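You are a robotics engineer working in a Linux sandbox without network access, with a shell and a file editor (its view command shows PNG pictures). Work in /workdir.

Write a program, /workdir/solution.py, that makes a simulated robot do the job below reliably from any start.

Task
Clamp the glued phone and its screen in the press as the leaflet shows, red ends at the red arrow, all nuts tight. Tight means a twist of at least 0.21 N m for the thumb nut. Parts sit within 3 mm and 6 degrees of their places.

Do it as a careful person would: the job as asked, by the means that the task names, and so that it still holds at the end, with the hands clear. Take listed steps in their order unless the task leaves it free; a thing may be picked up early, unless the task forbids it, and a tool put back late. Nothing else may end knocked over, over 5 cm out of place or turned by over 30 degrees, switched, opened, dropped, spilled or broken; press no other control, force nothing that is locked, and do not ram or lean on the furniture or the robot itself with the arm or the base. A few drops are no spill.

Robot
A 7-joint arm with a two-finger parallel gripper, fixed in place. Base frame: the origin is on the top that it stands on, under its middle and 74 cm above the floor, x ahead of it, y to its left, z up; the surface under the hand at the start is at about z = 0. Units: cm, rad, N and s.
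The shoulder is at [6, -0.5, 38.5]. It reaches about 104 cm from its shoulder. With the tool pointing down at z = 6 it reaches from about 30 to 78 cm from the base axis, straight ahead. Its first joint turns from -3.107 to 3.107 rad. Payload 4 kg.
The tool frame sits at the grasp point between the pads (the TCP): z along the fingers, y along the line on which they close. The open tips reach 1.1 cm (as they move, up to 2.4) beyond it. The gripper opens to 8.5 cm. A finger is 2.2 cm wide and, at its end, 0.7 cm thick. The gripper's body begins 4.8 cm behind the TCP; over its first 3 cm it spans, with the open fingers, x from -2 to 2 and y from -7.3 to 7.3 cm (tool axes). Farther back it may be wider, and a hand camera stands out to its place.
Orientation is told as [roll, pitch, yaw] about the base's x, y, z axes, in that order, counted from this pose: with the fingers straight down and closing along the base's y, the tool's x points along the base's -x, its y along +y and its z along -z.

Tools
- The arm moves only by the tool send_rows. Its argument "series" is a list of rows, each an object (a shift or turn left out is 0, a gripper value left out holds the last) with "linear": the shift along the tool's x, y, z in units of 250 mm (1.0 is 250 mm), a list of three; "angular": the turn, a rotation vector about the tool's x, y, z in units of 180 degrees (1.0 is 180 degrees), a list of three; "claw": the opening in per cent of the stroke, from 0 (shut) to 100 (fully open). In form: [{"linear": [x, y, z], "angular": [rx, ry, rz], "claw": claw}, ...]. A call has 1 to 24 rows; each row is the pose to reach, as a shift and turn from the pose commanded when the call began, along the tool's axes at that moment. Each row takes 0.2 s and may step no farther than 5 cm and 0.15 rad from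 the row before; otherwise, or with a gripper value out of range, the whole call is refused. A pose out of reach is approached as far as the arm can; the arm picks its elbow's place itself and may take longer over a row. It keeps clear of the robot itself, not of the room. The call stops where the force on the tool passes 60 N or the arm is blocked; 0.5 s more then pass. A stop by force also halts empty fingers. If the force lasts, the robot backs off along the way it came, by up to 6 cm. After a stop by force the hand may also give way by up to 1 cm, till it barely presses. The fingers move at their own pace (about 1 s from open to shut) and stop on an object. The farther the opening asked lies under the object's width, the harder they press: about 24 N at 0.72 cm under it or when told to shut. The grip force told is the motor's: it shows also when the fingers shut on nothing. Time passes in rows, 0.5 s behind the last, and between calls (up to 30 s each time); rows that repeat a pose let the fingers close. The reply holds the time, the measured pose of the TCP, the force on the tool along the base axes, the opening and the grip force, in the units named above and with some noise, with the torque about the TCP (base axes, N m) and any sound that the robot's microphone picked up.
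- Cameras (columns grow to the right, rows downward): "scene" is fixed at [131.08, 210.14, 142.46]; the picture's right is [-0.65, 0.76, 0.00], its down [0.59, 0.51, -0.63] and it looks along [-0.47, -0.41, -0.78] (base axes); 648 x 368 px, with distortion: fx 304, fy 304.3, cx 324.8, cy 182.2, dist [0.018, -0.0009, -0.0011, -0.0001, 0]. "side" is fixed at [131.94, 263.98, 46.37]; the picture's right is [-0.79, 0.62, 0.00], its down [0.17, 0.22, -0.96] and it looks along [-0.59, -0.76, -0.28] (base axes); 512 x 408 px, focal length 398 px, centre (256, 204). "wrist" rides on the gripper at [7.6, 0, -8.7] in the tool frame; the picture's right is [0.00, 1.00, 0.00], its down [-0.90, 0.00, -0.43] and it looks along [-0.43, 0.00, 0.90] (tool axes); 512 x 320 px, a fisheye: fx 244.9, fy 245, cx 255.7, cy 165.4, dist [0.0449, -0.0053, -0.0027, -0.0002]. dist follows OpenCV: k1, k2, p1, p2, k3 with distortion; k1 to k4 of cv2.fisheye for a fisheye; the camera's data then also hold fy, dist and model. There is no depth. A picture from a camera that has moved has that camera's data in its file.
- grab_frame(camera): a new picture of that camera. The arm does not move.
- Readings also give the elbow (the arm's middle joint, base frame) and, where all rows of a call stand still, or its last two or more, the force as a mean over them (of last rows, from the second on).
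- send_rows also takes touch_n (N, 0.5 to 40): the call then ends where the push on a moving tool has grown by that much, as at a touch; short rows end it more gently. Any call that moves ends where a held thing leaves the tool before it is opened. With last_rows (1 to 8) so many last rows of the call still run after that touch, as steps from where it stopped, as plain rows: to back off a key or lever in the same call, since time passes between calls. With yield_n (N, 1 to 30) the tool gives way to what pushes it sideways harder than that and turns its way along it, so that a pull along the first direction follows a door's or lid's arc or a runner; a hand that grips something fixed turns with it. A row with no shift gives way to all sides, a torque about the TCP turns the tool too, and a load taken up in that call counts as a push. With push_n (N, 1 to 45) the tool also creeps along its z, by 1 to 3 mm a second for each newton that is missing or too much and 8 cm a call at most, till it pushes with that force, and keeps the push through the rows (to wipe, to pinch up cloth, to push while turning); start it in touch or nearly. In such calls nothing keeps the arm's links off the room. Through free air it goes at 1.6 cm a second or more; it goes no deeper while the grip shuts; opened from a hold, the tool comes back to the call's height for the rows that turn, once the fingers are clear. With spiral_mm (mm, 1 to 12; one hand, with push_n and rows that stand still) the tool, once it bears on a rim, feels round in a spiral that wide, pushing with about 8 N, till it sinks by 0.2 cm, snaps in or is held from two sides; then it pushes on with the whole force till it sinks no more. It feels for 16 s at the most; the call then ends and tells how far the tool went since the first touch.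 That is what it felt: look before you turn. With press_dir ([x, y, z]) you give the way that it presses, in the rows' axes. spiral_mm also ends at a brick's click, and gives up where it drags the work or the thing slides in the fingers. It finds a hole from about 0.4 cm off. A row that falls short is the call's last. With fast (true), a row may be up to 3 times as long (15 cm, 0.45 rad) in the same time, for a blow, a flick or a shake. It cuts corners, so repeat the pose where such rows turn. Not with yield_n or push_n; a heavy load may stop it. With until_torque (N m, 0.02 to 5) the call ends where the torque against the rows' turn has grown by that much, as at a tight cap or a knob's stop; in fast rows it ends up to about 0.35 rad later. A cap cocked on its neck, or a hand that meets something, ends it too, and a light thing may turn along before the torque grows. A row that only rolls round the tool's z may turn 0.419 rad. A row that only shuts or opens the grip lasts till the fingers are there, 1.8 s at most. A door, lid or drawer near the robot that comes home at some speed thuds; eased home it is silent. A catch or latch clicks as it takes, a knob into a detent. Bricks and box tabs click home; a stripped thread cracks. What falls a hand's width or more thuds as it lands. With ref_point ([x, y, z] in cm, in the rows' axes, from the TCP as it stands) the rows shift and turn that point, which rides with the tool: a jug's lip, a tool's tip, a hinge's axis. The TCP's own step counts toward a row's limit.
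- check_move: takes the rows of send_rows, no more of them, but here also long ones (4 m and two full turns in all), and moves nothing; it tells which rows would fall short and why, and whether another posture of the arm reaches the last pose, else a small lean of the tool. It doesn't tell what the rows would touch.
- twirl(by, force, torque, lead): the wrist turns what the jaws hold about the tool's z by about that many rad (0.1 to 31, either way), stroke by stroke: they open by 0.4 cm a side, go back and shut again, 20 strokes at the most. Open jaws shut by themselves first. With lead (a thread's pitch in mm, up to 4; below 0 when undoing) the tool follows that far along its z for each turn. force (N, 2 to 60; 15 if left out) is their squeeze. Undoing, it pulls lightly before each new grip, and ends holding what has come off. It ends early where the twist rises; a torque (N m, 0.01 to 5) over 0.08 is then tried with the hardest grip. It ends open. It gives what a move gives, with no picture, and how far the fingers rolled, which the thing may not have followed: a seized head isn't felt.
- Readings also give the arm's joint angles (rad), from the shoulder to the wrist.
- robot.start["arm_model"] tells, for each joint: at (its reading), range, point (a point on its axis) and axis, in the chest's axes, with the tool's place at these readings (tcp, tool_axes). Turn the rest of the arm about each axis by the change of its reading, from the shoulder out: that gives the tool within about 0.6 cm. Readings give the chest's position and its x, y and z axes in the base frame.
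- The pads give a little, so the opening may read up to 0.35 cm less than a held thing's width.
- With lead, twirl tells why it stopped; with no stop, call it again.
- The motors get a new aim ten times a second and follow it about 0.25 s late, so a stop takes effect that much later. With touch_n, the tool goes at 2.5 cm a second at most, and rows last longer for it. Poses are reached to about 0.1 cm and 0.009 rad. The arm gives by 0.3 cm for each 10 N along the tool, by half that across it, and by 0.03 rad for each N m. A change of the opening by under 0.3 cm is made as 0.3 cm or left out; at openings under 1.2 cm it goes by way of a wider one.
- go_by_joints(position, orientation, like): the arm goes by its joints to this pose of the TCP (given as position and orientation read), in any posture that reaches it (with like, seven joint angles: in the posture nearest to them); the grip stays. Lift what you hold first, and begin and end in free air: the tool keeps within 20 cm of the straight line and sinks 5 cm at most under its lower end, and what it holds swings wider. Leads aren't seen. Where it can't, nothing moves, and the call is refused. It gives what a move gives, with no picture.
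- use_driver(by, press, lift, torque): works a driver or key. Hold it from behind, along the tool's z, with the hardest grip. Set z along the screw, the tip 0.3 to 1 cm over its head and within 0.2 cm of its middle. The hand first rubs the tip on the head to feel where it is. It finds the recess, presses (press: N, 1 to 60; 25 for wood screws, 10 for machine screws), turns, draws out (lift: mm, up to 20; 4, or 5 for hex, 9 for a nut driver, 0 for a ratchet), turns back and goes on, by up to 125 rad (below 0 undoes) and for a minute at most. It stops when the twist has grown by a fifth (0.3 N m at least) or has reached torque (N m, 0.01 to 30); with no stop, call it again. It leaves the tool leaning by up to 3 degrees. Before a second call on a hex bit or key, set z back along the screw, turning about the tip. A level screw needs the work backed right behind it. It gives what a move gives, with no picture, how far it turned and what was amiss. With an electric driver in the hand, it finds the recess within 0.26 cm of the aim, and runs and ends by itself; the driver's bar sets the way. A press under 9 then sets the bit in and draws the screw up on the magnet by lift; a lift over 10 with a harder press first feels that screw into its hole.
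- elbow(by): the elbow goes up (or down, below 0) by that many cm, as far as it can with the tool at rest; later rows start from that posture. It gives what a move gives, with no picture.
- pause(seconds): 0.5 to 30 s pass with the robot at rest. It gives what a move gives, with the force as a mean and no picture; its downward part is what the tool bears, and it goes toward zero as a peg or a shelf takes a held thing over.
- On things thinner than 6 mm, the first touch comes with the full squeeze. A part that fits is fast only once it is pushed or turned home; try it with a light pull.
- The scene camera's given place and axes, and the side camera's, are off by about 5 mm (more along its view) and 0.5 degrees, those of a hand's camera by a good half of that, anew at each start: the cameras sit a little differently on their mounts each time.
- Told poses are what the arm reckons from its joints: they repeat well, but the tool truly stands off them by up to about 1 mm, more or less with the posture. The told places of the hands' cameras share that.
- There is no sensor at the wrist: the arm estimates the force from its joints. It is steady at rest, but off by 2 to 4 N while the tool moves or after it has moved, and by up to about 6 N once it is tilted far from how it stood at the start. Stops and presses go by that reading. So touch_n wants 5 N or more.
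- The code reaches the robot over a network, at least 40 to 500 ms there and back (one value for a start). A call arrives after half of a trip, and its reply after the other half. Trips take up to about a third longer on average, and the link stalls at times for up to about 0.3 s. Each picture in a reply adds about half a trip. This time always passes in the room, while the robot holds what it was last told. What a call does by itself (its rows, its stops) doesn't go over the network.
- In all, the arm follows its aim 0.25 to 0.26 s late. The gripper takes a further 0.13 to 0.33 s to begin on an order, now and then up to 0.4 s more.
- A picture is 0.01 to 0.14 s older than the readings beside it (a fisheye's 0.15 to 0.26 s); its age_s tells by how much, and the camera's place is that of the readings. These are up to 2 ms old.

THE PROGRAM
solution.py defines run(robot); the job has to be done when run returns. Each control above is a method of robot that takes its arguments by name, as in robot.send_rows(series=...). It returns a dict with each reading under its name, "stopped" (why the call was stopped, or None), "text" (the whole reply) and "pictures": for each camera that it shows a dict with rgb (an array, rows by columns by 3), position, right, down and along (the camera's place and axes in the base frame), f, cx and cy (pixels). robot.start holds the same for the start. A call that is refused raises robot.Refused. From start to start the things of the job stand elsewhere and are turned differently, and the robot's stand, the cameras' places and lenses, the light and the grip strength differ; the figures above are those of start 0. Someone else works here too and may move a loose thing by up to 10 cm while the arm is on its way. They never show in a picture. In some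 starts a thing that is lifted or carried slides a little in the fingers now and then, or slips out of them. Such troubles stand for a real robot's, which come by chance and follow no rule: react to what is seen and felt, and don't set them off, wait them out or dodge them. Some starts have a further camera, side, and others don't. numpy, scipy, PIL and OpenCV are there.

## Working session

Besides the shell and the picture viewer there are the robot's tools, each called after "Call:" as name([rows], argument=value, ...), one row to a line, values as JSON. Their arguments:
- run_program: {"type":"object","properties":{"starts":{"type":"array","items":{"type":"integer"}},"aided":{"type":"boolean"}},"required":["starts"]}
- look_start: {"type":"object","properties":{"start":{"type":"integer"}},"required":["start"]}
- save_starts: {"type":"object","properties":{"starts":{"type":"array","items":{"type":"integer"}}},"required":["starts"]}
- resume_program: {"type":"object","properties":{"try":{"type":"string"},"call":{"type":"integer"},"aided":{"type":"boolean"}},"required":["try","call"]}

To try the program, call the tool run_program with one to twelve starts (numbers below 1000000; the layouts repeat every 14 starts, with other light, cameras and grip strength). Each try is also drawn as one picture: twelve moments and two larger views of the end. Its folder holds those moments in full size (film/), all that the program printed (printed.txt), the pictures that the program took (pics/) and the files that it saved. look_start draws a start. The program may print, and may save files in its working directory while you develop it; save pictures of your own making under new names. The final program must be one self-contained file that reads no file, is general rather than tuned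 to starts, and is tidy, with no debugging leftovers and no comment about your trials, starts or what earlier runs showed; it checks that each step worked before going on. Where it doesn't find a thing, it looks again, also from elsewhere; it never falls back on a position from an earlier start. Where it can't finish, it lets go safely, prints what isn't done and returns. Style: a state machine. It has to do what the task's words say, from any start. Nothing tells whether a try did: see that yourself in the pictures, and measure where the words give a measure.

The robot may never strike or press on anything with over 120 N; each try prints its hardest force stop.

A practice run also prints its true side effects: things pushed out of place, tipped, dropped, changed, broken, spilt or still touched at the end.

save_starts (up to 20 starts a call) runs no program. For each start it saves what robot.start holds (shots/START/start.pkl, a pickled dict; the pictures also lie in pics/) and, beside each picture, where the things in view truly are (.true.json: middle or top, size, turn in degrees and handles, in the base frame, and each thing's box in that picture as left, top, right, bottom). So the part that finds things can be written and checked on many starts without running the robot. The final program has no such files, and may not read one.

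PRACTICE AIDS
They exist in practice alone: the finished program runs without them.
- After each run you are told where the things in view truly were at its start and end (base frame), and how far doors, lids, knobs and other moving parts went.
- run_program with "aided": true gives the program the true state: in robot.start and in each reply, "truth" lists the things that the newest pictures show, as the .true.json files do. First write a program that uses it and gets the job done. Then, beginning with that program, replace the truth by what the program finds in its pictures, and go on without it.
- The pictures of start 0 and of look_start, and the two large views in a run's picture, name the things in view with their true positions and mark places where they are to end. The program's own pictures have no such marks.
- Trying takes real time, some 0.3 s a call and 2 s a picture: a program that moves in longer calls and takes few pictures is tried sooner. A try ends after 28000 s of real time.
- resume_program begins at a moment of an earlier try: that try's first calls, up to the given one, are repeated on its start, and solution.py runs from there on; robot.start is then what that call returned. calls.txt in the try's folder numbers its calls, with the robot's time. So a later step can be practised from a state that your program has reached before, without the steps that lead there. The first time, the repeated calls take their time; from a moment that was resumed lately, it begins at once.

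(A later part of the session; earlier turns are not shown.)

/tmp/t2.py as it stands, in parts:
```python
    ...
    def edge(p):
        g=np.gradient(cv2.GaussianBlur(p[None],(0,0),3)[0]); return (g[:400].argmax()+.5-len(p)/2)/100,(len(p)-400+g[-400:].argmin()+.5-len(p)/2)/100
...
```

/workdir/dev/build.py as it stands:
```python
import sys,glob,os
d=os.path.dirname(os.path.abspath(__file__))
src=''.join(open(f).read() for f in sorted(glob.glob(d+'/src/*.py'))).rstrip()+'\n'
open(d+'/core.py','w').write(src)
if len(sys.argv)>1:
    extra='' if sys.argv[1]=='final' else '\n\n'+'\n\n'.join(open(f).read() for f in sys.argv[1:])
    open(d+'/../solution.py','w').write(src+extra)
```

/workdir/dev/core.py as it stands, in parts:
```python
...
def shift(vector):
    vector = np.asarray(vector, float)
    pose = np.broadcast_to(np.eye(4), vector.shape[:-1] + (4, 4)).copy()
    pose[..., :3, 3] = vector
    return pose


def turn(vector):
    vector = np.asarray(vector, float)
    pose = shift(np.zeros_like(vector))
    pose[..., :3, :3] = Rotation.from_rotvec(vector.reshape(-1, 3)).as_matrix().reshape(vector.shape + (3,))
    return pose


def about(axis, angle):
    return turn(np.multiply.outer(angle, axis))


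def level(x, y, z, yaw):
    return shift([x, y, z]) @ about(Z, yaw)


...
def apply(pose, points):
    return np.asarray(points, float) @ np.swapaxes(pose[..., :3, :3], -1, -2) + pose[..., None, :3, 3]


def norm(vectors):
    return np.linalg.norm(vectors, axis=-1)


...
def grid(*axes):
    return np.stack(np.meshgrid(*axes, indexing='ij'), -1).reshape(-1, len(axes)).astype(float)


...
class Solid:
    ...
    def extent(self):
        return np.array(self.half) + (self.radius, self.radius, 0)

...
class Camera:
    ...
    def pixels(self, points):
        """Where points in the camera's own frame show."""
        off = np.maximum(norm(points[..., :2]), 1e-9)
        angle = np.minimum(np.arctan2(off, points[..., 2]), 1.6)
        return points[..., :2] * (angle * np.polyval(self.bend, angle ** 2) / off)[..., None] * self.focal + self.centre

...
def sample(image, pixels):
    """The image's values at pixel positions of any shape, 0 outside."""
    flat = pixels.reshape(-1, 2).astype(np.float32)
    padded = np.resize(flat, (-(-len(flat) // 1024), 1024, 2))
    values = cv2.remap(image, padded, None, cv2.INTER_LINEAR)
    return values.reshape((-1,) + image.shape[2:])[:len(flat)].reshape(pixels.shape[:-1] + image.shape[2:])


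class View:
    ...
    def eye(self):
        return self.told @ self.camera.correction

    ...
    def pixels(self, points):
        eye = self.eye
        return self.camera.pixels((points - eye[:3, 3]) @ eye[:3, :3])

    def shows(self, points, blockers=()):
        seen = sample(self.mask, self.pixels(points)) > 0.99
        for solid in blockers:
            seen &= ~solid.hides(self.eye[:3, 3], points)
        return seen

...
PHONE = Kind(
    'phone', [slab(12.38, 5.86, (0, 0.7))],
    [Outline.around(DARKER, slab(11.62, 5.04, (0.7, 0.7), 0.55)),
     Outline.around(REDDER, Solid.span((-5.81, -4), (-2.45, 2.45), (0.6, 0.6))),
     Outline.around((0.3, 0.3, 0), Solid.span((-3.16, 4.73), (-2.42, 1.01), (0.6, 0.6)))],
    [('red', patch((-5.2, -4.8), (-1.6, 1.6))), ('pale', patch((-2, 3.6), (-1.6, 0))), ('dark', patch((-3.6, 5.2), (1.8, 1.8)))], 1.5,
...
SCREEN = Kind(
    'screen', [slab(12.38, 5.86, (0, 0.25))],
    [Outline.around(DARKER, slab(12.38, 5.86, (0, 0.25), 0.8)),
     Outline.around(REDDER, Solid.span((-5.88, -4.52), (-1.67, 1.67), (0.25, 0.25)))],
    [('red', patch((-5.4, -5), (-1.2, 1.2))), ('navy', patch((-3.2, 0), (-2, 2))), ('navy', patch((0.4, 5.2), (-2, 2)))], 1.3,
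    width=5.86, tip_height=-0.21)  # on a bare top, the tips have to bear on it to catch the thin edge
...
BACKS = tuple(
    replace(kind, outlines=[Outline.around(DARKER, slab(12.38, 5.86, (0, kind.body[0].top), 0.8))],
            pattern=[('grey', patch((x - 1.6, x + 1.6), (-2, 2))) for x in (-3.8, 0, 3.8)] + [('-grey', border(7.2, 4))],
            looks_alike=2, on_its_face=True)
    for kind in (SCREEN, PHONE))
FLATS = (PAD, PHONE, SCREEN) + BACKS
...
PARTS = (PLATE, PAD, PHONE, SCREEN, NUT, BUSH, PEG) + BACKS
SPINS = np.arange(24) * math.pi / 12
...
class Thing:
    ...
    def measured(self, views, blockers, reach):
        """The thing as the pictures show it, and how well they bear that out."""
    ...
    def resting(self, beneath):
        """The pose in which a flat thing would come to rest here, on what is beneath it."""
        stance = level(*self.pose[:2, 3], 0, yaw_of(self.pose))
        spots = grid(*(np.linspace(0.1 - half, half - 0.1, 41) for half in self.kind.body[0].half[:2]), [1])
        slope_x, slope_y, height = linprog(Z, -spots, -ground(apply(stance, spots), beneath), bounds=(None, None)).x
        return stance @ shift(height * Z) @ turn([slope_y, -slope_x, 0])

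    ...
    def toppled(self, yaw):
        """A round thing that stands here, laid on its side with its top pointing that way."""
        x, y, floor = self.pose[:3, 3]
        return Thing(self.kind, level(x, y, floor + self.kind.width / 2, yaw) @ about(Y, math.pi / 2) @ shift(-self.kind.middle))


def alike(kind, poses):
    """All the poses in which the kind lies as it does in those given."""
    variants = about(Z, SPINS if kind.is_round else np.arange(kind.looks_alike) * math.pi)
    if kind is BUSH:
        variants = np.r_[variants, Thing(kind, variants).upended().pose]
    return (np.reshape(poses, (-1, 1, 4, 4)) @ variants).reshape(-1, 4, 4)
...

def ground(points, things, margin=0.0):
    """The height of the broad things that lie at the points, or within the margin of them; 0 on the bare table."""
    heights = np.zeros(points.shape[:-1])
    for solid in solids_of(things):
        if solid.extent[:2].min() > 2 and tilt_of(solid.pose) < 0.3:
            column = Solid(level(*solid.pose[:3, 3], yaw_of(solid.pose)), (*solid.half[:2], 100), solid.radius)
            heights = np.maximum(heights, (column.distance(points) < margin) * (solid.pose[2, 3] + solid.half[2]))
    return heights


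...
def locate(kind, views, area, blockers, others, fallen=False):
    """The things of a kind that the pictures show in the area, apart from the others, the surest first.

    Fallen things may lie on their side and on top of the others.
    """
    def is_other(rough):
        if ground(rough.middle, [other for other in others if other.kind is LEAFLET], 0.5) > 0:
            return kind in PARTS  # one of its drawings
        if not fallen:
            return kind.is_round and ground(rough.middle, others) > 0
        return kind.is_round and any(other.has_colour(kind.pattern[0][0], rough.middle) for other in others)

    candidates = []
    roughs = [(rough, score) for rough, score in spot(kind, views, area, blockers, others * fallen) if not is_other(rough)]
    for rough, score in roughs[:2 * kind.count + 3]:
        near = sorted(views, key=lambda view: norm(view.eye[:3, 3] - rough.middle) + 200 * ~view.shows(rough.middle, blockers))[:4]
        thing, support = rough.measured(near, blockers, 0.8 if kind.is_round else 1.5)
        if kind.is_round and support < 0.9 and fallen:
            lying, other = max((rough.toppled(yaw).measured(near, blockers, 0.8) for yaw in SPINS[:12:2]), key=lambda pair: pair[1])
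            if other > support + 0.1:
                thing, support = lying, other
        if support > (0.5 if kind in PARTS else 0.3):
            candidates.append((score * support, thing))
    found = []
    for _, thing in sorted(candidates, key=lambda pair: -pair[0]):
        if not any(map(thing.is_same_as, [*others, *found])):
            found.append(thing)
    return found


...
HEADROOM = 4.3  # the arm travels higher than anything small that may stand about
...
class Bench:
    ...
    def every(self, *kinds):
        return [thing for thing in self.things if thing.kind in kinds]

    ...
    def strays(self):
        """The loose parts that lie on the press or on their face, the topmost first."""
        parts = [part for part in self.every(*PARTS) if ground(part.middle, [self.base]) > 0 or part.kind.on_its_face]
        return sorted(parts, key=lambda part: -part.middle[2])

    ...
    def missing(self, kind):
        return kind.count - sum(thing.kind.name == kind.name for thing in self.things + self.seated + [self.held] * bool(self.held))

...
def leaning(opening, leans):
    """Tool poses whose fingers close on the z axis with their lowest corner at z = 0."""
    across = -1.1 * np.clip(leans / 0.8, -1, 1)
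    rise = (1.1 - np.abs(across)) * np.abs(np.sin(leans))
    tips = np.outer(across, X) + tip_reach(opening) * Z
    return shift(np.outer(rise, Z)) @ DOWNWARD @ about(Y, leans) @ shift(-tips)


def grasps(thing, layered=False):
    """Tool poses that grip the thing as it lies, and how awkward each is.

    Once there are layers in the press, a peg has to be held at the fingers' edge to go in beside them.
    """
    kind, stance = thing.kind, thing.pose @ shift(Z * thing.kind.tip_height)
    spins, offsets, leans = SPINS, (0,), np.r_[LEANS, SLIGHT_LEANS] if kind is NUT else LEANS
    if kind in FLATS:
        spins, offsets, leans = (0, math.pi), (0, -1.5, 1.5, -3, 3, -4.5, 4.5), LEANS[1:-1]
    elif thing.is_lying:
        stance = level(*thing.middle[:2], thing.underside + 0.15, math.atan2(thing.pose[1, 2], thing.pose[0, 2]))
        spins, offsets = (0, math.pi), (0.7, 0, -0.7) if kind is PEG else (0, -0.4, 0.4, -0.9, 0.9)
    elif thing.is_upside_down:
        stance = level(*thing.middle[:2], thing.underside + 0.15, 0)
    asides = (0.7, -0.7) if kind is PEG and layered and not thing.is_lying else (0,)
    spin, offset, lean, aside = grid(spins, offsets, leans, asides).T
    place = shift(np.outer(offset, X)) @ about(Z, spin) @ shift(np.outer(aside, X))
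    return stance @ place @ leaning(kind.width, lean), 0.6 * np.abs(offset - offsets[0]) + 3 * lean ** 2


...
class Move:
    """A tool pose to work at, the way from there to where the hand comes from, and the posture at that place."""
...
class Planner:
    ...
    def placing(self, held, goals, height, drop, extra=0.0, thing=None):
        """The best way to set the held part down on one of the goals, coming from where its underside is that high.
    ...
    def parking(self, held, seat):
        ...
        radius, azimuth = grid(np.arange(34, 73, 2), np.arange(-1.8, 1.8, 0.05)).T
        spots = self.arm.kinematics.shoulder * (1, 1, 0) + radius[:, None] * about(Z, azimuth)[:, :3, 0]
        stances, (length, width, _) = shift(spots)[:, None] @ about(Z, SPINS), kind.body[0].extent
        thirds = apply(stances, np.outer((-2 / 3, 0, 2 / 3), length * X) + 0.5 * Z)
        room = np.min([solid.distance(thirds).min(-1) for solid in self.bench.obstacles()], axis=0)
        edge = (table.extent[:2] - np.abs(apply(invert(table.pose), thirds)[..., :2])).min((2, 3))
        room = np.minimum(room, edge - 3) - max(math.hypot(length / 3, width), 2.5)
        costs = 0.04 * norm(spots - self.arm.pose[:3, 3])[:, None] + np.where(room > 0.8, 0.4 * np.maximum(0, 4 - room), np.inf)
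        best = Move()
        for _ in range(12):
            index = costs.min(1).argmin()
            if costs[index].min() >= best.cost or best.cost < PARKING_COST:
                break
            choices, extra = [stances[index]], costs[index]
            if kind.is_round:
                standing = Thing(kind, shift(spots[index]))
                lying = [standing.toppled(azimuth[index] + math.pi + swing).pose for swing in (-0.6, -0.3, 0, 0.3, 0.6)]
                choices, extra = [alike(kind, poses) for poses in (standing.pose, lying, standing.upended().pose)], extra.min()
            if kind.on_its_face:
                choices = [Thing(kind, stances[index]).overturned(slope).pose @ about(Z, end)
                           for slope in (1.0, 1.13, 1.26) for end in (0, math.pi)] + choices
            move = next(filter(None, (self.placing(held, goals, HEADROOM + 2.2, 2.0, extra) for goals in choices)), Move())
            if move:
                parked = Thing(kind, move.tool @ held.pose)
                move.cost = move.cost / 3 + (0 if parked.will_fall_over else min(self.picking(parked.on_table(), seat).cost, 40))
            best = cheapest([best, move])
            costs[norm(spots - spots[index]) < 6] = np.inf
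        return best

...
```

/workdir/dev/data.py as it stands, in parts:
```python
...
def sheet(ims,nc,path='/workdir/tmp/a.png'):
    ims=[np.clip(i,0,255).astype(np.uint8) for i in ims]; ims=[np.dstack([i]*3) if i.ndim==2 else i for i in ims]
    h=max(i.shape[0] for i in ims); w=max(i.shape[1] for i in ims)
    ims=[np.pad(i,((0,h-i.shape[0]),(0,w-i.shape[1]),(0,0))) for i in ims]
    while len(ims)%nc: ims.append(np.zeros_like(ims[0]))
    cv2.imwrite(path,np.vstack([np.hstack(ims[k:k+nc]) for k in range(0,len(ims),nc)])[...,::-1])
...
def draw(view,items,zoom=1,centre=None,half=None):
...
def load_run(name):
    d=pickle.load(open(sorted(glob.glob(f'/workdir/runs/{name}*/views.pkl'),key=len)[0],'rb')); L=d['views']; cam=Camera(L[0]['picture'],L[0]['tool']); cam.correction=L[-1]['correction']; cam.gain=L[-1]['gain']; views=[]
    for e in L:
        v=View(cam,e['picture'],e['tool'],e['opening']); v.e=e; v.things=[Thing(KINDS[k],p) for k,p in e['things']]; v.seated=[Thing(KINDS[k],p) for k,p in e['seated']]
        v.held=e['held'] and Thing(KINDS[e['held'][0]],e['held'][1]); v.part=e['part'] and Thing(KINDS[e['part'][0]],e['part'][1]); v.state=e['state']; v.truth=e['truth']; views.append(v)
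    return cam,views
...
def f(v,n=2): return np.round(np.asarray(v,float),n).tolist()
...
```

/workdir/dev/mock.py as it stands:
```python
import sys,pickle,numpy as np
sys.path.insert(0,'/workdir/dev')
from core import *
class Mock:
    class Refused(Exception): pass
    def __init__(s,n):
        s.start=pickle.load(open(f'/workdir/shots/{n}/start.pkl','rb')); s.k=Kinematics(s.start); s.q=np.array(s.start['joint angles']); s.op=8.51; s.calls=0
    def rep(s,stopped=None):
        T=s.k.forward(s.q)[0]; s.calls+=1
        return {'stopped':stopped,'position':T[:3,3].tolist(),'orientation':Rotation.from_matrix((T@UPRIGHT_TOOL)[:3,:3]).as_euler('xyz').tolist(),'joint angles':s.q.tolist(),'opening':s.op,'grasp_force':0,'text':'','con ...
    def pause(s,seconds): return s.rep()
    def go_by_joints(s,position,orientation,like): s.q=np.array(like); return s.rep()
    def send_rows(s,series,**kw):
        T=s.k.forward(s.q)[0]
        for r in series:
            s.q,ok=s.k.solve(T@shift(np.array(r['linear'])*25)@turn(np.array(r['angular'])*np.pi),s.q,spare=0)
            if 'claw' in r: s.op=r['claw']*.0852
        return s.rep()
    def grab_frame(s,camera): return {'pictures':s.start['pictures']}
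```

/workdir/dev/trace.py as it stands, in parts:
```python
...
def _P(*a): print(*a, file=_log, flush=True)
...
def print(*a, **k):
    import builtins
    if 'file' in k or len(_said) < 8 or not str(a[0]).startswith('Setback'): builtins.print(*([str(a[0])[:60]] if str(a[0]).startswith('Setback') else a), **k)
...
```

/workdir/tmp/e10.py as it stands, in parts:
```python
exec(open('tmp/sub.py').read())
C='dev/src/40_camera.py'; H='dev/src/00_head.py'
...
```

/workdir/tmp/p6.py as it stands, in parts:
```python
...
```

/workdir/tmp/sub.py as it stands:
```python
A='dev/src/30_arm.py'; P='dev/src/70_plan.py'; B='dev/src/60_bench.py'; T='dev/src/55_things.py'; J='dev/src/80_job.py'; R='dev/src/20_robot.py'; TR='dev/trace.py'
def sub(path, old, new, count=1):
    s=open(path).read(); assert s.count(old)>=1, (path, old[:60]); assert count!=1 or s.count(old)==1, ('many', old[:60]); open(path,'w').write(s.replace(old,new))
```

View /workdir/tmp/a.png

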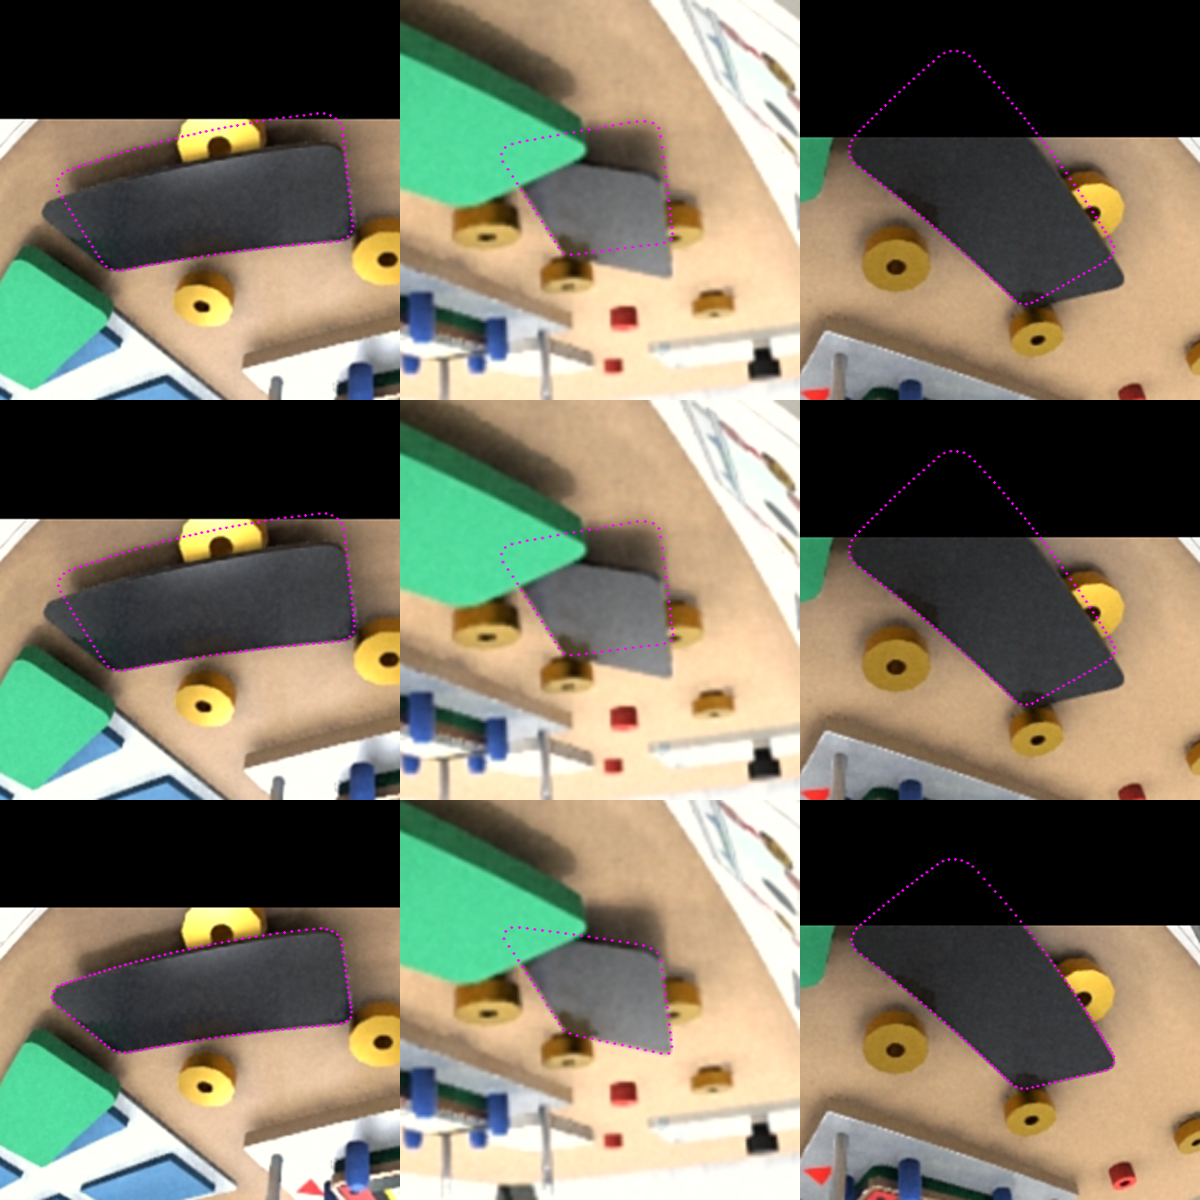

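```bash
cd /workdir && cat > tmp/e11.py <<'EOF'
exec(open('tmp/sub.py').read())
sub(T,"""        if kind.is_round and support < 0.9 and fallen:
            lying, other = max((rough.toppled(yaw).measured(near, blockers, 0.8) for yaw in SPINS[:12:2]), key=lambda pair: pair[1])
            if other > support + 0.1:
                thing, support = lying, other
""","""        if fallen and support < 0.9:
            tipped, other = max((guess.measured(near, blockers, reach) for guess in rough.tipped()), key=lambda pair: pair[1])
            if other > support + 0.1:
                thing, support = tipped, other
""")
sub(T,"""        thing, support = rough.measured(near, blockers, 0.8 if kind.is_round else 1.5)
""","""        thing, support = rough.measured(near, blockers, reach)
""")
sub(T,"""    candidates = []
""","""    candidates, reach = [], 0.8 if kind.is_round else 1.5
""")
sub(T,"""@ about(Y, math.pi / 2) @ shift(-self.kind.middle))
""","""@ about(Y, math.pi / 2) @ shift(-self.kind.middle))

    def tipped(self):
        \"\"\"Other ways in which the thing may have come to lie here: on its side if it is round, else propped on an edge.\"\"\"
        if self.kind.is_round:
            return [self.toppled(yaw) for yaw in SPINS[:12:2]]
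        return [Thing(self.kind, self.pose @ shift(0.9 * Z) @ turn(side * lean)) for lean in (0.3 * X, 0.15 * Y) for side in (-1, 1)]
""")
sub(T,"""def ground(points, things, margin=0.0):
    \"\"\"The height of the broad things""","""def ground(points, things, margin=0.0, broad=4.0):
    \"\"\"The height of the broad things""")
sub(T,"if solid.extent[:2].min() > 2 and","if 2 * solid.extent[:2].min() > broad and")
sub(T,"-ground(apply(stance, spots), beneath), bounds","-ground(apply(stance, spots), beneath, broad=1.8), bounds")
sub(P,"""    return stance @ place @ leaning(kind.width, lean), 0.6 * np.abs(offset - offsets[0]) + 3 * lean ** 2
""","""    tools, awkward = place @ leaning(kind.width, lean), 0.6 * np.abs(offset - offsets[0]) + 3 * lean ** 2
    roll = math.atan2(*stance[2, 1:3])
    if kind in FLATS and abs(roll) > 0.15:  # propped on one side: a level hand gets down to its lower edge
        lowered = shift(-abs(stance[2, 1]) * kind.width / 2 * Z) @ stance @ about(X, -roll)
        return np.r_[stance @ tools, lowered @ tools], np.r_[awkward, awkward + 3]
    return stance @ tools, awkward
""")
EOF
python3 tmp/e11.py; python3 dev/build.py dev/trace.py; ./py tmp/q23.py
```

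```text
[('leaflet', [34.5, 57.6, 13.3]), ('carton', [87.0, 63.1, 4.5]), ('tray', [7.4, 35.1, 0.3]), ('rack', [58.0, 24.0, 0.8]), ('base', [37.0, 26.9, 0.7]), ('plate', [69.9, 43.1, 0.5]), ('pad', [16.8, 42.0, 1.7]), ('nut', [33.1, 45.0, 0.8]), ('nut', [49.6, 43.0, 0.8]), ('nut', [27.7, 38.5, 0.7]), ('nut', [36.8, 37.9, 0.8]), ('bush', [49.5, 36.4, 0.7]), ('bush', [41.2, 13.6, 0.7]), ('bush', [54.5, 6.9, 0.7]), ('bush', [69.5, 27.4, 0.7])]
[([30.4, 43.2, 0.1], 0.79), ([20.0, 56.0, 1.1], 0.1)]
[30.42, 42.99, 0.08] [0.0, -0.0, 1.0] 0.47
   [30.42, 42.99, 0.09] [-0.0, -0.0, 1.0] 0.47
[20.0, 56.0, 1.13] [0.0, 0.0, 1.0] 0.0
   [20.0, 56.0, 1.13] [0.0, 0.0, 1.0] 0.0
[{'name': 'new screen', 'centre': [30.5, 42.9, 1.1], 'size': [12.4, 5.9, 0.3], 'yaw': -16.0, 'tilt': 160, 'foot_top_z': [0.0, 2.2]}]
[30.47, 42.86, 1.07] [-0.09, -0.32, 0.94] 164.5448687359645
pick cost 24.0 local [4.78, 0.25, -0.91] lean 12 op 7.76 pull None False 4s
  held middle [4.46, 0.11, -0.13]Traceback (most recent call last):
  File "/workdir/tmp/q23.py", line 20, in <module>
    p=pl.parking(held,None); t=Thing(t.kind,p.tool@held.pose); print('park',round(p.cost,1),f(t.middle,1),f(t.pose[:3,2]),'lean',np.degrees(tilt_of(p.tool)),f'{time.time()-t0:.0f}s'); b.held=None
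                                            ~~~~~~^~~~~~~~~~
ValueError: matmul: Input operand 0 does not have enough dimensions (has 0, gufunc core with signature (n?,k),(k,m?)->(n?,m?) requires 1)
```

```bash
cd /workdir && python3 - <<'EOF'
exec(open('tmp/sub.py').read())
sub(P,"""            move = next(filter(None, (self.placing(held, goals, HEADROOM + 2.2, 2.0, extra) for goals in choices)), Move())
""","""            move = next(filter(None, (self.placing(held, goals, HEADROOM + 2.2, drop, extra) for goals in choices)), Move())
""")
sub(P,"""        best = Move()
        for _ in range(12):""","""        best, drop = Move(), 2.0 if kind.is_round else 3.0
        for _ in range(12):""")
EOF
python3 dev/build.py dev/trace.py; ./py tmp/q23.py | tail -8
```

```text
[{'name': 'new screen', 'centre': [30.5, 42.9, 1.1], 'size': [12.4, 5.9, 0.3], 'yaw': -16.0, 'tilt': 160, 'foot_top_z': [0.0, 2.2]}]
[30.47, 42.86, 1.07] [-0.09, -0.32, 0.94] 164.5448687359645
pick cost 24.0 local [4.78, 0.25, -0.91] lean 12 op 7.76 pull None False 4s
  held middle [4.46, 0.11, -0.13]
park 11.8 [63.3, 8.7, 2.4] [-0.0, 0.0, 1.0] lean 22.658650723389623 14s
pick cost 9.4 local [-3.76, 0.0, 0.61] lean 48 op 7.76 pull None False 1s
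  held middle [2.16, 0.0, 5.02]
park 1.2 [69.7, 0.8, 5.9] [-0.82, 0.48, -0.31] lean 59.807317813516306 1s
```

```bash
cd /workdir && cat > dev/x_face.py <<'EOF'
def _prepare(j):
    real, todo = j.choose, [SCREEN, PHONE]
    def choose():
        b = j.bench
        if j.doubts: return j.examine
        if b.strays(): return real()
        if b.missing(SCREEN) or b.missing(PHONE):
            if j.effort > 25: _P('LOST'); return None
            return j.search
        if not todo: _P('ALL BACK'); return None
        kind = todo.pop(0); part = b.every(kind)[0]; _P('FAKING', kind.name)
        fake = replace(kind, on_its_face=True); globals()['FLATS'] += (fake,); globals()['PARTS'] += (fake,); part.kind = fake
        j.effort = 0; j.planner.failed = []
        return real()
    j.choose = choose
    park = j.park
    def park2():
        r = park()
        if j.doubts: globals()['PARTS'] = tuple(k for k in PARTS if not k.on_its_face or k in BACKS)
        return r
    park2.__name__ = 'park'; j.park = park2
PATIENCE = 45
EOF
grep -n "kind = next" dev/trace.py | cut -c1-120; python3 dev/build.py dev/trace.py dev/x_face.py
```

```text
41:        kind = next(x for x in FIXTURES + PARTS if x.outlines[0].tint is outlines[0].tint and x.outlines[0].points.sh
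```

Call:
run_program(starts=[80,81,83], aided=true)

```text
start 80: the program ran to its end; ended at 571 s after 257 calls; force stops 0; side effects: none; picture: runs/028_start80/film.png
truly, at the start (base frame, cm): press base middle [31.6, 25.9, 4.1], turned 3.0 degrees; silicone pad middle [-15.8, 46.8, 1.2], turned 151.0 degrees; glued phone middle [15.9, 11.9, 0.4], turned 5.0 degrees; new screen middle [-9.1, 31.9, 1.3], turned -9.0 degrees; silicone pad middle [3.9, 45.7, 1.2], turned -97.0 degrees; clear press plate middle [60.5, 39.1, 1.9], turned 7.0 degrees; stop peg middle [67.4, 17.2, 1.9], turned 173.0 degrees; stop peg middle [51.9, 5.7, 1.9], turned -117.0 degrees; stop peg middle [32.6, 38.2, 1.9], turned -78.0 degrees; stop peg middle [59.8, 17.1, 1.9], turned -147.0 degrees; stop peg middle [25.9, 7.3, 1.9], turned -165.0 degrees; stop peg middle [44.0, 6.5, 1.9], turned 19.0 degrees; spring bush middle [42.2, 10.7, 0.7], turned 75.0 degrees; spring bush middle [71.2, 15.7, 0.7], turned 86.0 degrees; spring bush middle [72.0, 27.1, 0.7], turned -140.0 degrees; spring bush middle [77.5, 32.9, 0.7], turned 30.0 degrees
truly, at the end (base frame, cm): press base middle [31.6, 25.9, 4.1], turned 3.0 degrees; silicone pad middle [-15.8, 46.8, 1.2], turned 151.0 degrees; glued phone middle [65.0, 3.7, 0.4], turned 30.0 degrees; new screen middle [-3.4, 58.6, 0.1], turned -120.0 degrees; silicone pad middle [3.9, 45.7, 1.2], turned -97.0 degrees; clear press plate middle [60.5, 39.1, 1.9], turned 7.0 degrees; stop peg middle [67.4, 17.2, 1.9], turned 173.0 degrees; stop peg middle [32.6, 38.2, 1.9], turned -78.0 degrees; stop peg middle [25.9, 7.3, 1.9], turned -165.0 degrees; spring bush middle [71.2, 15.7, 0.7], turned 86.0 degrees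; spring bush middle [72.0, 27.1, 0.7], turned -140.0 degrees; spring bush middle [77.5, 32.9, 0.7], turned 30.0 degrees; thumb nut middle [25.9, 40.7, 0.8], turned 56.0 degrees; thumb nut middle [20.2, 46.0, 0.8], turned 177.0 degrees; thumb nut middle [35.4, 43.5, 0.8], turned 120.0 degrees; thumb nut middle [44.7, 38.5, 0.8], turned -170.0 degrees

start 81: the program ran to its end; ended at 513 s after 226 calls; force stops 0; side effects: none; picture: runs/028_start81/film.png
truly, at the start (base frame, cm): press base middle [49.4, 15.6, 4.1], turned -139.0 degrees; silicone pad middle [95.3, 27.7, 1.2], turned 142.0 degrees; glued phone middle [56.0, 38.4, 0.4], turned 23.0 degrees; new screen middle [85.3, 40.1, 1.3], turned -146.0 degrees; silicone pad middle [70.3, 25.2, 1.7], turned 125.0 degrees; clear press plate middle [37.7, -23.6, 1.9], turned 51.0 degrees; stop peg middle [27.3, -18.6, 1.9], turned 68.0 degrees; stop peg middle [37.9, 18.5, 1.9], turned 98.0 degrees; stop peg middle [43.9, -9.7, 1.9], turned 40.0 degrees; stop peg middle [24.7, -21.2, 1.9], turned -102.0 degrees; spring bush middle [29.2, 18.1, 0.7], turned -43.0 degrees; spring bush middle [55.4, -10.8, 0.7], turned -51.0 degrees; spring bush middle [24.8, -3.4, 0.7], turned 83.0 degrees; spring bush middle [17.5, -4.6, 0.7], turned -179.0 degrees; thumb nut middle [66.0, 16.1, 0.8], turned 144.0 degrees; thumb nut middle [60.3, 6.7, 0.8], turned 122.0 degrees
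truly, at the end (base frame, cm): press base middle [49.4, 15.6, 4.1], turned -139.0 degrees; silicone pad middle [95.3, 27.7, 1.2], turned 142.0 degrees; glued phone middle [47.1, 35.0, 0.4], turned 0.0 degrees; new screen middle [55.3, 50.4, 0.1], turned -165.0 degrees; silicone pad middle [70.3, 25.2, 1.7], turned 125.0 degrees; clear press plate middle [37.7, -23.6, 1.9], turned 51.0 degrees; stop peg middle [27.3, -18.6, 1.9], turned 68.0 degrees; stop peg middle [37.9, 18.5, 1.9], turned 98.0 degrees; stop peg middle [24.7, -21.2, 1.9], turned -102.0 degrees; spring bush middle [29.2, 18.1, 0.7], turned -43.0 degrees; spring bush middle [55.4, -10.8, 0.7], turned -51.0 degrees; spring bush middle [24.8, -3.4, 0.7], turned 83.0 degrees; spring bush middle [17.5, -4.6, 0.7], turned -179.0 degrees; thumb nut middle [59.0, -3.2, 0.8], turned 84.0 degrees; pad carton middle [43.5, -46.3, 4.5], turned -141.0 degrees; stop stand middle [36.1, 2.1, 0.8], turned -135.0 degrees
Setback: there is no way to take the phone.
Not done: putting in a peg, putting in a peg, putting in a peg, putting in a peg, putting in a peg, putting in a peg, putting in a pad, putting in a phone, putting in a screen, putting in a pad, putting in a plate, putting in a bush, putting in a bush, putting in a bush, putting in a bush, putting in a nut, putting in a nut, putting in a nut, putting in a nut, tightening the nuts, the final check.

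start 83: the program ran to its end; ended at 473 s after 219 calls; force stops 0; side effects: none; picture: runs/028_start83/film.png
truly, at the start (base frame, cm): press base middle [56.7, -27.2, 4.1], turned 53.0 degrees; silicone pad middle [20.4, -19.1, 1.7], turned -98.0 degrees; glued phone middle [35.4, -29.0, 1.6], turned 78.0 degrees; new screen middle [17.1, -29.9, 1.3], turned 5.0 degrees; silicone pad middle [32.5, -10.5, 0.8], turned 141.0 degrees; clear press plate middle [97.9, -3.0, 1.9], turned -46.0 degrees; stop peg middle [56.5, -9.8, 1.9], turned -170.0 degrees; stop peg middle [72.5, 3.2, 1.9], turned 12.0 degrees; spring bush middle [70.9, -30.0, 0.7], turned -156.0 degrees; thumb nut middle [54.7, 1.2, 0.8], turned 14.0 degrees; thumb nut middle [60.7, 1.3, 0.8], turned 85.0 degrees; press leaflet middle [57.0, 16.8, 13.3], turned 0.0 degrees
truly, at the end (base frame, cm):
```

```bash
cd /workdir; for s in 80 81 83; do echo == $s; awk '/FAKING/{p=1} p' runs/028_start$s/log.txt | grep -v "^  #" | grep -v "^  fit" | grep -v KEY | cut -c1-190; done
```

```text
== 80
FAKING screen
CHOOSE #50 peg left 19 (99s)
  move cost 12.5 at [-3.8, 31.1, 2.7] lean 51 q [1.0, 0.9, 0.1, 2.3, -1.2, 0.9, -3.0] 
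TAKE #50 peg left 19 (99s)
CARRY #62 peg left 19 (118s)
  move cost 12.5 at [-3.8, 31.1, 2.7] lean 51 q [1.0, 0.9, 0.1, 2.3, -1.2, 0.9, -3.0] 
PARK #64 peg left 19 (120s)
EXAMINE #77 peg left 19 (144s)
  things [('screen_back', [-3.1, 59.4, 0.2], 1, 'err [0.04, 0.02, 0.09] yaw 0.6 tilt 0.6/180')]
  missing {} walls 2 seated 0 
CHOOSE #88 peg left 19 (158s)
  move cost 11.2 at [-5.6, 54.9, 2.0] lean 48 q [1.5, 1.5, -1.2, 2.0, 2.1, 1.9, -2.5] 
TAKE #88 peg left 19 (158s)
CARRY #102 peg left 19 (174s)
  move cost 11.2 at [-5.6, 54.9, 2.0] lean 48 q [1.5, 1.5, -1.2, 2.0, 2.1, 1.9, -2.5] 
PARK #104 peg left 19 (176s)
EXAMINE #113 peg left 19 (193s)
  things [('screen', [-3.4, 58.6, 0.2], 0, 'err [-0.0, -0.01, 0.16] yaw 0.9 tilt 0.1/0')]
  missing {} walls 2 seated 0 
FAKING phone
CHOOSE #124 peg left 19 (206s)
  move cost 16.0 at [16.3, 11.9, 2.5] lean 24 q [1.0, 0.8, 0.7, 2.3, -0.8, 0.8, 0.5] 
TAKE #124 peg left 19 (206s)
CARRY #136 peg left 19 (218s)
  move cost 16.0 at [16.3, 11.9, 2.5] lean 24 q [1.0, 0.8, 0.7, 2.3, -0.8, 0.8, 0.5] 
PARK #138 peg left 19 (219s)
CHOOSE #147 peg left 19 (231s)
  move cost 9.2 at [59.2, 1.1, 2.2] lean 48 q [-1.2, 1.5, -1.2, 1.8, 0.8, 0.5, 1.0] 
TAKE #147 peg left 19 (231s)
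CARRY #161 peg left 19 (244s)
  move cost 9.2 at [59.2, 1.1, 2.2] lean 48 q [-1.2, 1.5, -1.2, 1.8, 0.8, 0.5, 1.0] 
PARK #163 peg left 19 (245s)
EXAMINE #175 peg left 19 (261s)
  things []
  missing {'phone': 1} walls 2 seated 0 
SEARCH #190 peg left 19 (276s)
  things []
  missing {'phone': 1} walls 2 seated 0 
SEARCH #223 peg left 19 (309s)
  things []
  missing {'phone': 1} walls 2 seated 0 
LOST
== 81
FAKING screen
CHOOSE #45 peg left 19 (92s)
  move cost 9.1 at [80.8, 37.1, 3.1] lean 47 q [0.8, 1.2, 0.8, 1.4, -2.1, 0.7, 1.7] 
TAKE #45 peg left 19 (92s)
CARRY #59 peg left 19 (111s)
  move cost 9.1 at [80.8, 37.1, 3.1] lean 47 q [0.8, 1.2, 0.8, 1.4, -2.1, 0.7, 1.7] 
PARK #61 peg left 19 (113s)
EXAMINE #74 peg left 19 (134s)
  things [('screen_back', [56.5, 51.8, 0.0], 1, 'err [-0.17, -0.01, -0.06] yaw -0.3 tilt 0.7/180')]
  missing {} walls 2 seated 0 
CHOOSE #84 peg left 19 (147s)
  move cost 10.2 at [51.5, 50.5, 1.8] lean 48 q [0.7, 1.2, -0.9, 1.7, 2.1, 1.3, -2.3] 
TAKE #84 peg left 19 (147s)
CARRY #99 peg left 19 (163s)
  move cost 10.2 at [51.5, 50.5, 1.8] lean 48 q [0.7, 1.2, -0.9, 1.7, 2.1, 1.3, -2.3] 
PARK #101 peg left 19 (165s)
EXAMINE #111 peg left 19 (182s)
  things [('screen', [55.1, 50.4, 0.0], 2, 'err [-0.18, -0.01, -0.05] yaw -0.3 tilt 1.6/0')]
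  missing {} walls 2 seated 0 
FAKING phone
CHOOSE #121 peg left 19 (195s)
  move cost 9.4 at [51.1, 36.2, 2.2] lean 48 q [0.3, 1.2, -0.9, 2.2, 2.4, 1.3, -2.4] 
TAKE #121 peg left 19 (195s)
CARRY #137 peg left 19 (211s)
  move cost 9.4 at [51.1, 36.2, 2.2] lean 48 q [0.3, 1.2, -0.9, 2.2, 2.4, 1.3, -2.4] 
PARK #139 peg left 19 (212s)
EXAMINE #149 peg left 19 (227s)
  things []
  missing {'phone': 1} walls 2 seated 0 
SEARCH #160 peg left 19 (238s)
  things []
  missing {'phone': 1} walls 2 seated 0 
SEARCH #194 peg left 19 (274s)
  things [('phone_back', [106.1, 62.3, 1.9], 15, 'err [59.02, 27.33, 1.47] yaw -47.2 tilt 14.6/180')]
  missing {} walls 2 seated 0 
CHOOSE #226 peg left 19 (314s)
AFTER_SETBACK #226 peg left 19 (314s) there is no way to take the phone
GIVE_UP #226 peg left 19 (314s)
RECOVER #226 peg left 19 (314s)
== 83
FAKING screen
CHOOSE #46 peg left 19 (94s)
  move cost 9.3 at [11.8, -30.3, 2.9] lean 48 q [-2.7, 1.2, -0.9, 2.0, 0.2, 0.7, 2.0] 
TAKE #46 peg left 19 (94s)
CARRY #60 peg left 19 (113s)
  move cost 9.3 at [11.8, -30.3, 2.9] lean 48 q [-2.7, 1.2, -0.9, 2.0, 0.2, 0.7, 2.0] 
PARK #62 peg left 19 (115s)
EXAMINE #71 peg left 19 (128s)
  things [('screen_back', [1.6, -31.6, 0.1], 0, 'err [-0.15, -0.14, 0.02] yaw 0.1 tilt 0.5/180')]
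  missing {} walls 2 seated 0 
CHOOSE #83 peg left 19 (140s)
  move cost 10.1 at [1.6, -36.8, 1.9] lean 48 q [-1.2, 1.5, 1.2, 1.0, -0.8, 2.0, -2.5] 
TAKE #83 peg left 19 (140s)
CARRY #96 peg left 19 (154s)
  move cost 10.1 at [1.6, -36.8, 1.9] lean 48 q [-1.2, 1.5, 1.2, 1.0, -0.8, 2.0, -2.5] 
PARK #98 peg left 19 (156s)
EXAMINE #107 peg left 19 (171s)
  things [('screen', [1.8, -41.4, 0.2], 1, 'err [-0.12, -0.1, 0.11] yaw -0.1 tilt 0.6/0')]
  missing {} walls 2 seated 0 
FAKING phone
CHOOSE #119 peg left 19 (182s)
  move cost 8.6 at [34.4, -34.1, 3.3] lean 49 q [-1.5, 1.4, -0.8, 0.9, 0.2, 1.7, 2.3] 
TAKE #119 peg left 19 (183s)
CARRY #131 peg left 19 (193s)
  move cost 8.6 at [34.4, -34.1, 3.3] lean 49 q [-1.5, 1.4, -0.8, 0.9, 0.2, 1.7, 2.3] 
PARK #133 peg left 19 (195s)
EXAMINE #142 peg left 19 (208s)
  things []
  missing {'phone': 1} walls 2 seated 0 
SEARCH #153 peg left 19 (218s)
  things []
  missing {'phone': 1} walls 2 seated 0 
SEARCH #185 peg left 19 (255s)
  things []
  missing {'phone': 1} walls 2 seated 0 
LOST
```

```bash
cd /workdir && cat > tmp/q25.py <<'EOF'
import sys; sys.path.insert(0,'tmp')
from p6 import *
ims=[]
for s in (80,81,83):
    cam,V=load_run(f'028_start{s}')
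    ex=[i for i,v in enumerate(V) if v.state=='examine'][-3:]; print(ex)
    t=[t for t in V[ex[0]].truth if t['name']=='glued phone'][0]; print(t)
    for i in ex:
        v=V[i]; ims.append(draw(v,[],330,t['centre'],9))
        P=apply(level(*t['centre'][:2],.7,math.radians(t['yaw'])),grid((-4,0,4),(0,),[0])); print(f(sample(v.colours,v.pixels(P))))
cam,V=load_run('028_start81'); p=np.array([106.1,62.3,1.9])
vs=sorted([v for v in V[-8:] if v.shows(p)],key=lambda v:norm(v.eye[:3,3]-p)); ims+=[draw(v,[],330,p,20) for v in vs[:3]]
sheet(ims,6)
EOF
./py tmp/q25.py
```

```text
[34, 35, 36]
{'name': 'glued phone', 'centre': [65.0, 3.7, 0.4], 'size': [12.4, 5.9, 0.7], 'yaw': 30.0, 'tilt': 180, 'foot_top_z': [0.0, 0.7]}
[[1.25, 1.05, 0.83], [1.31, 1.09, 0.87], [1.29, 1.08, 0.86]]
[[1.44, 1.21, 1.0], [1.62, 1.48, 1.26], [1.64, 1.69, 1.63]]
[[1.6, 1.35, 1.13], [1.79, 1.6, 1.36], [1.82, 1.82, 1.65]]
[30, 31, 32]
{'name': 'glued phone', 'centre': [47.1, 35.0, 0.4], 'size': [12.4, 5.9, 0.7], 'yaw': 0.0, 'tilt': 180, 'foot_top_z': [0.0, 0.7]}
[[1.08, 0.9, 0.72], [1.38, 1.2, 0.98], [1.45, 1.48, 1.49]]
[[1.17, 0.98, 0.76], [1.47, 1.25, 1.02], [1.52, 1.53, 1.49]]
[[1.52, 1.53, 1.56], [1.52, 1.52, 1.61], [1.52, 1.53, 1.61]]
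[30, 31, 32]Traceback (most recent call last):
  File "/workdir/tmp/q25.py", line 7, in <module>
    t=[t for t in V[ex[0]].truth if t['name']=='glued phone'][0]; print(t)
      ~~~~~~~~~~~~~~~~~~~~~~~~~~~~~~~~~~~~~~~~~~~~~~~~~~~~~~~^^^
IndexError: list index out of range
```

View /workdir/tmp/a.png

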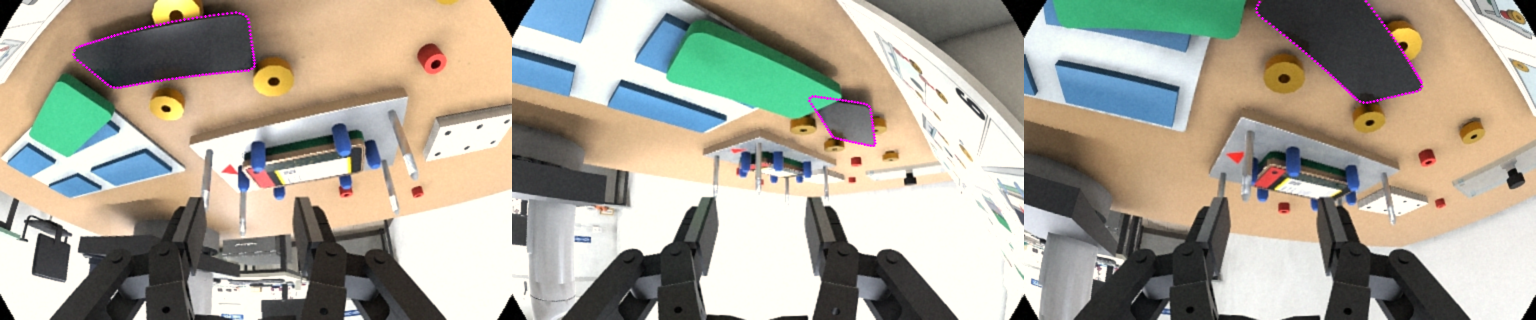

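```bash
cd /workdir && sed -i 's/for s in (80,81,83):/for s in (80,81):/' tmp/q25.py && python3 - <<'EOF'
s=open('/workdir/tmp/q25.py').read()
s=s.replace("sheet(ims,6)","cam,V=load_run('028_start83'); ims+=[cv2.resize(v.rgb,(330,206)) for v in V[30:33]]\nsheet(ims,6)")
open('/workdir/tmp/q25.py','w').write(s)
EOF
./py tmp/q25.py >/dev/null
```

```text
(no output)
```

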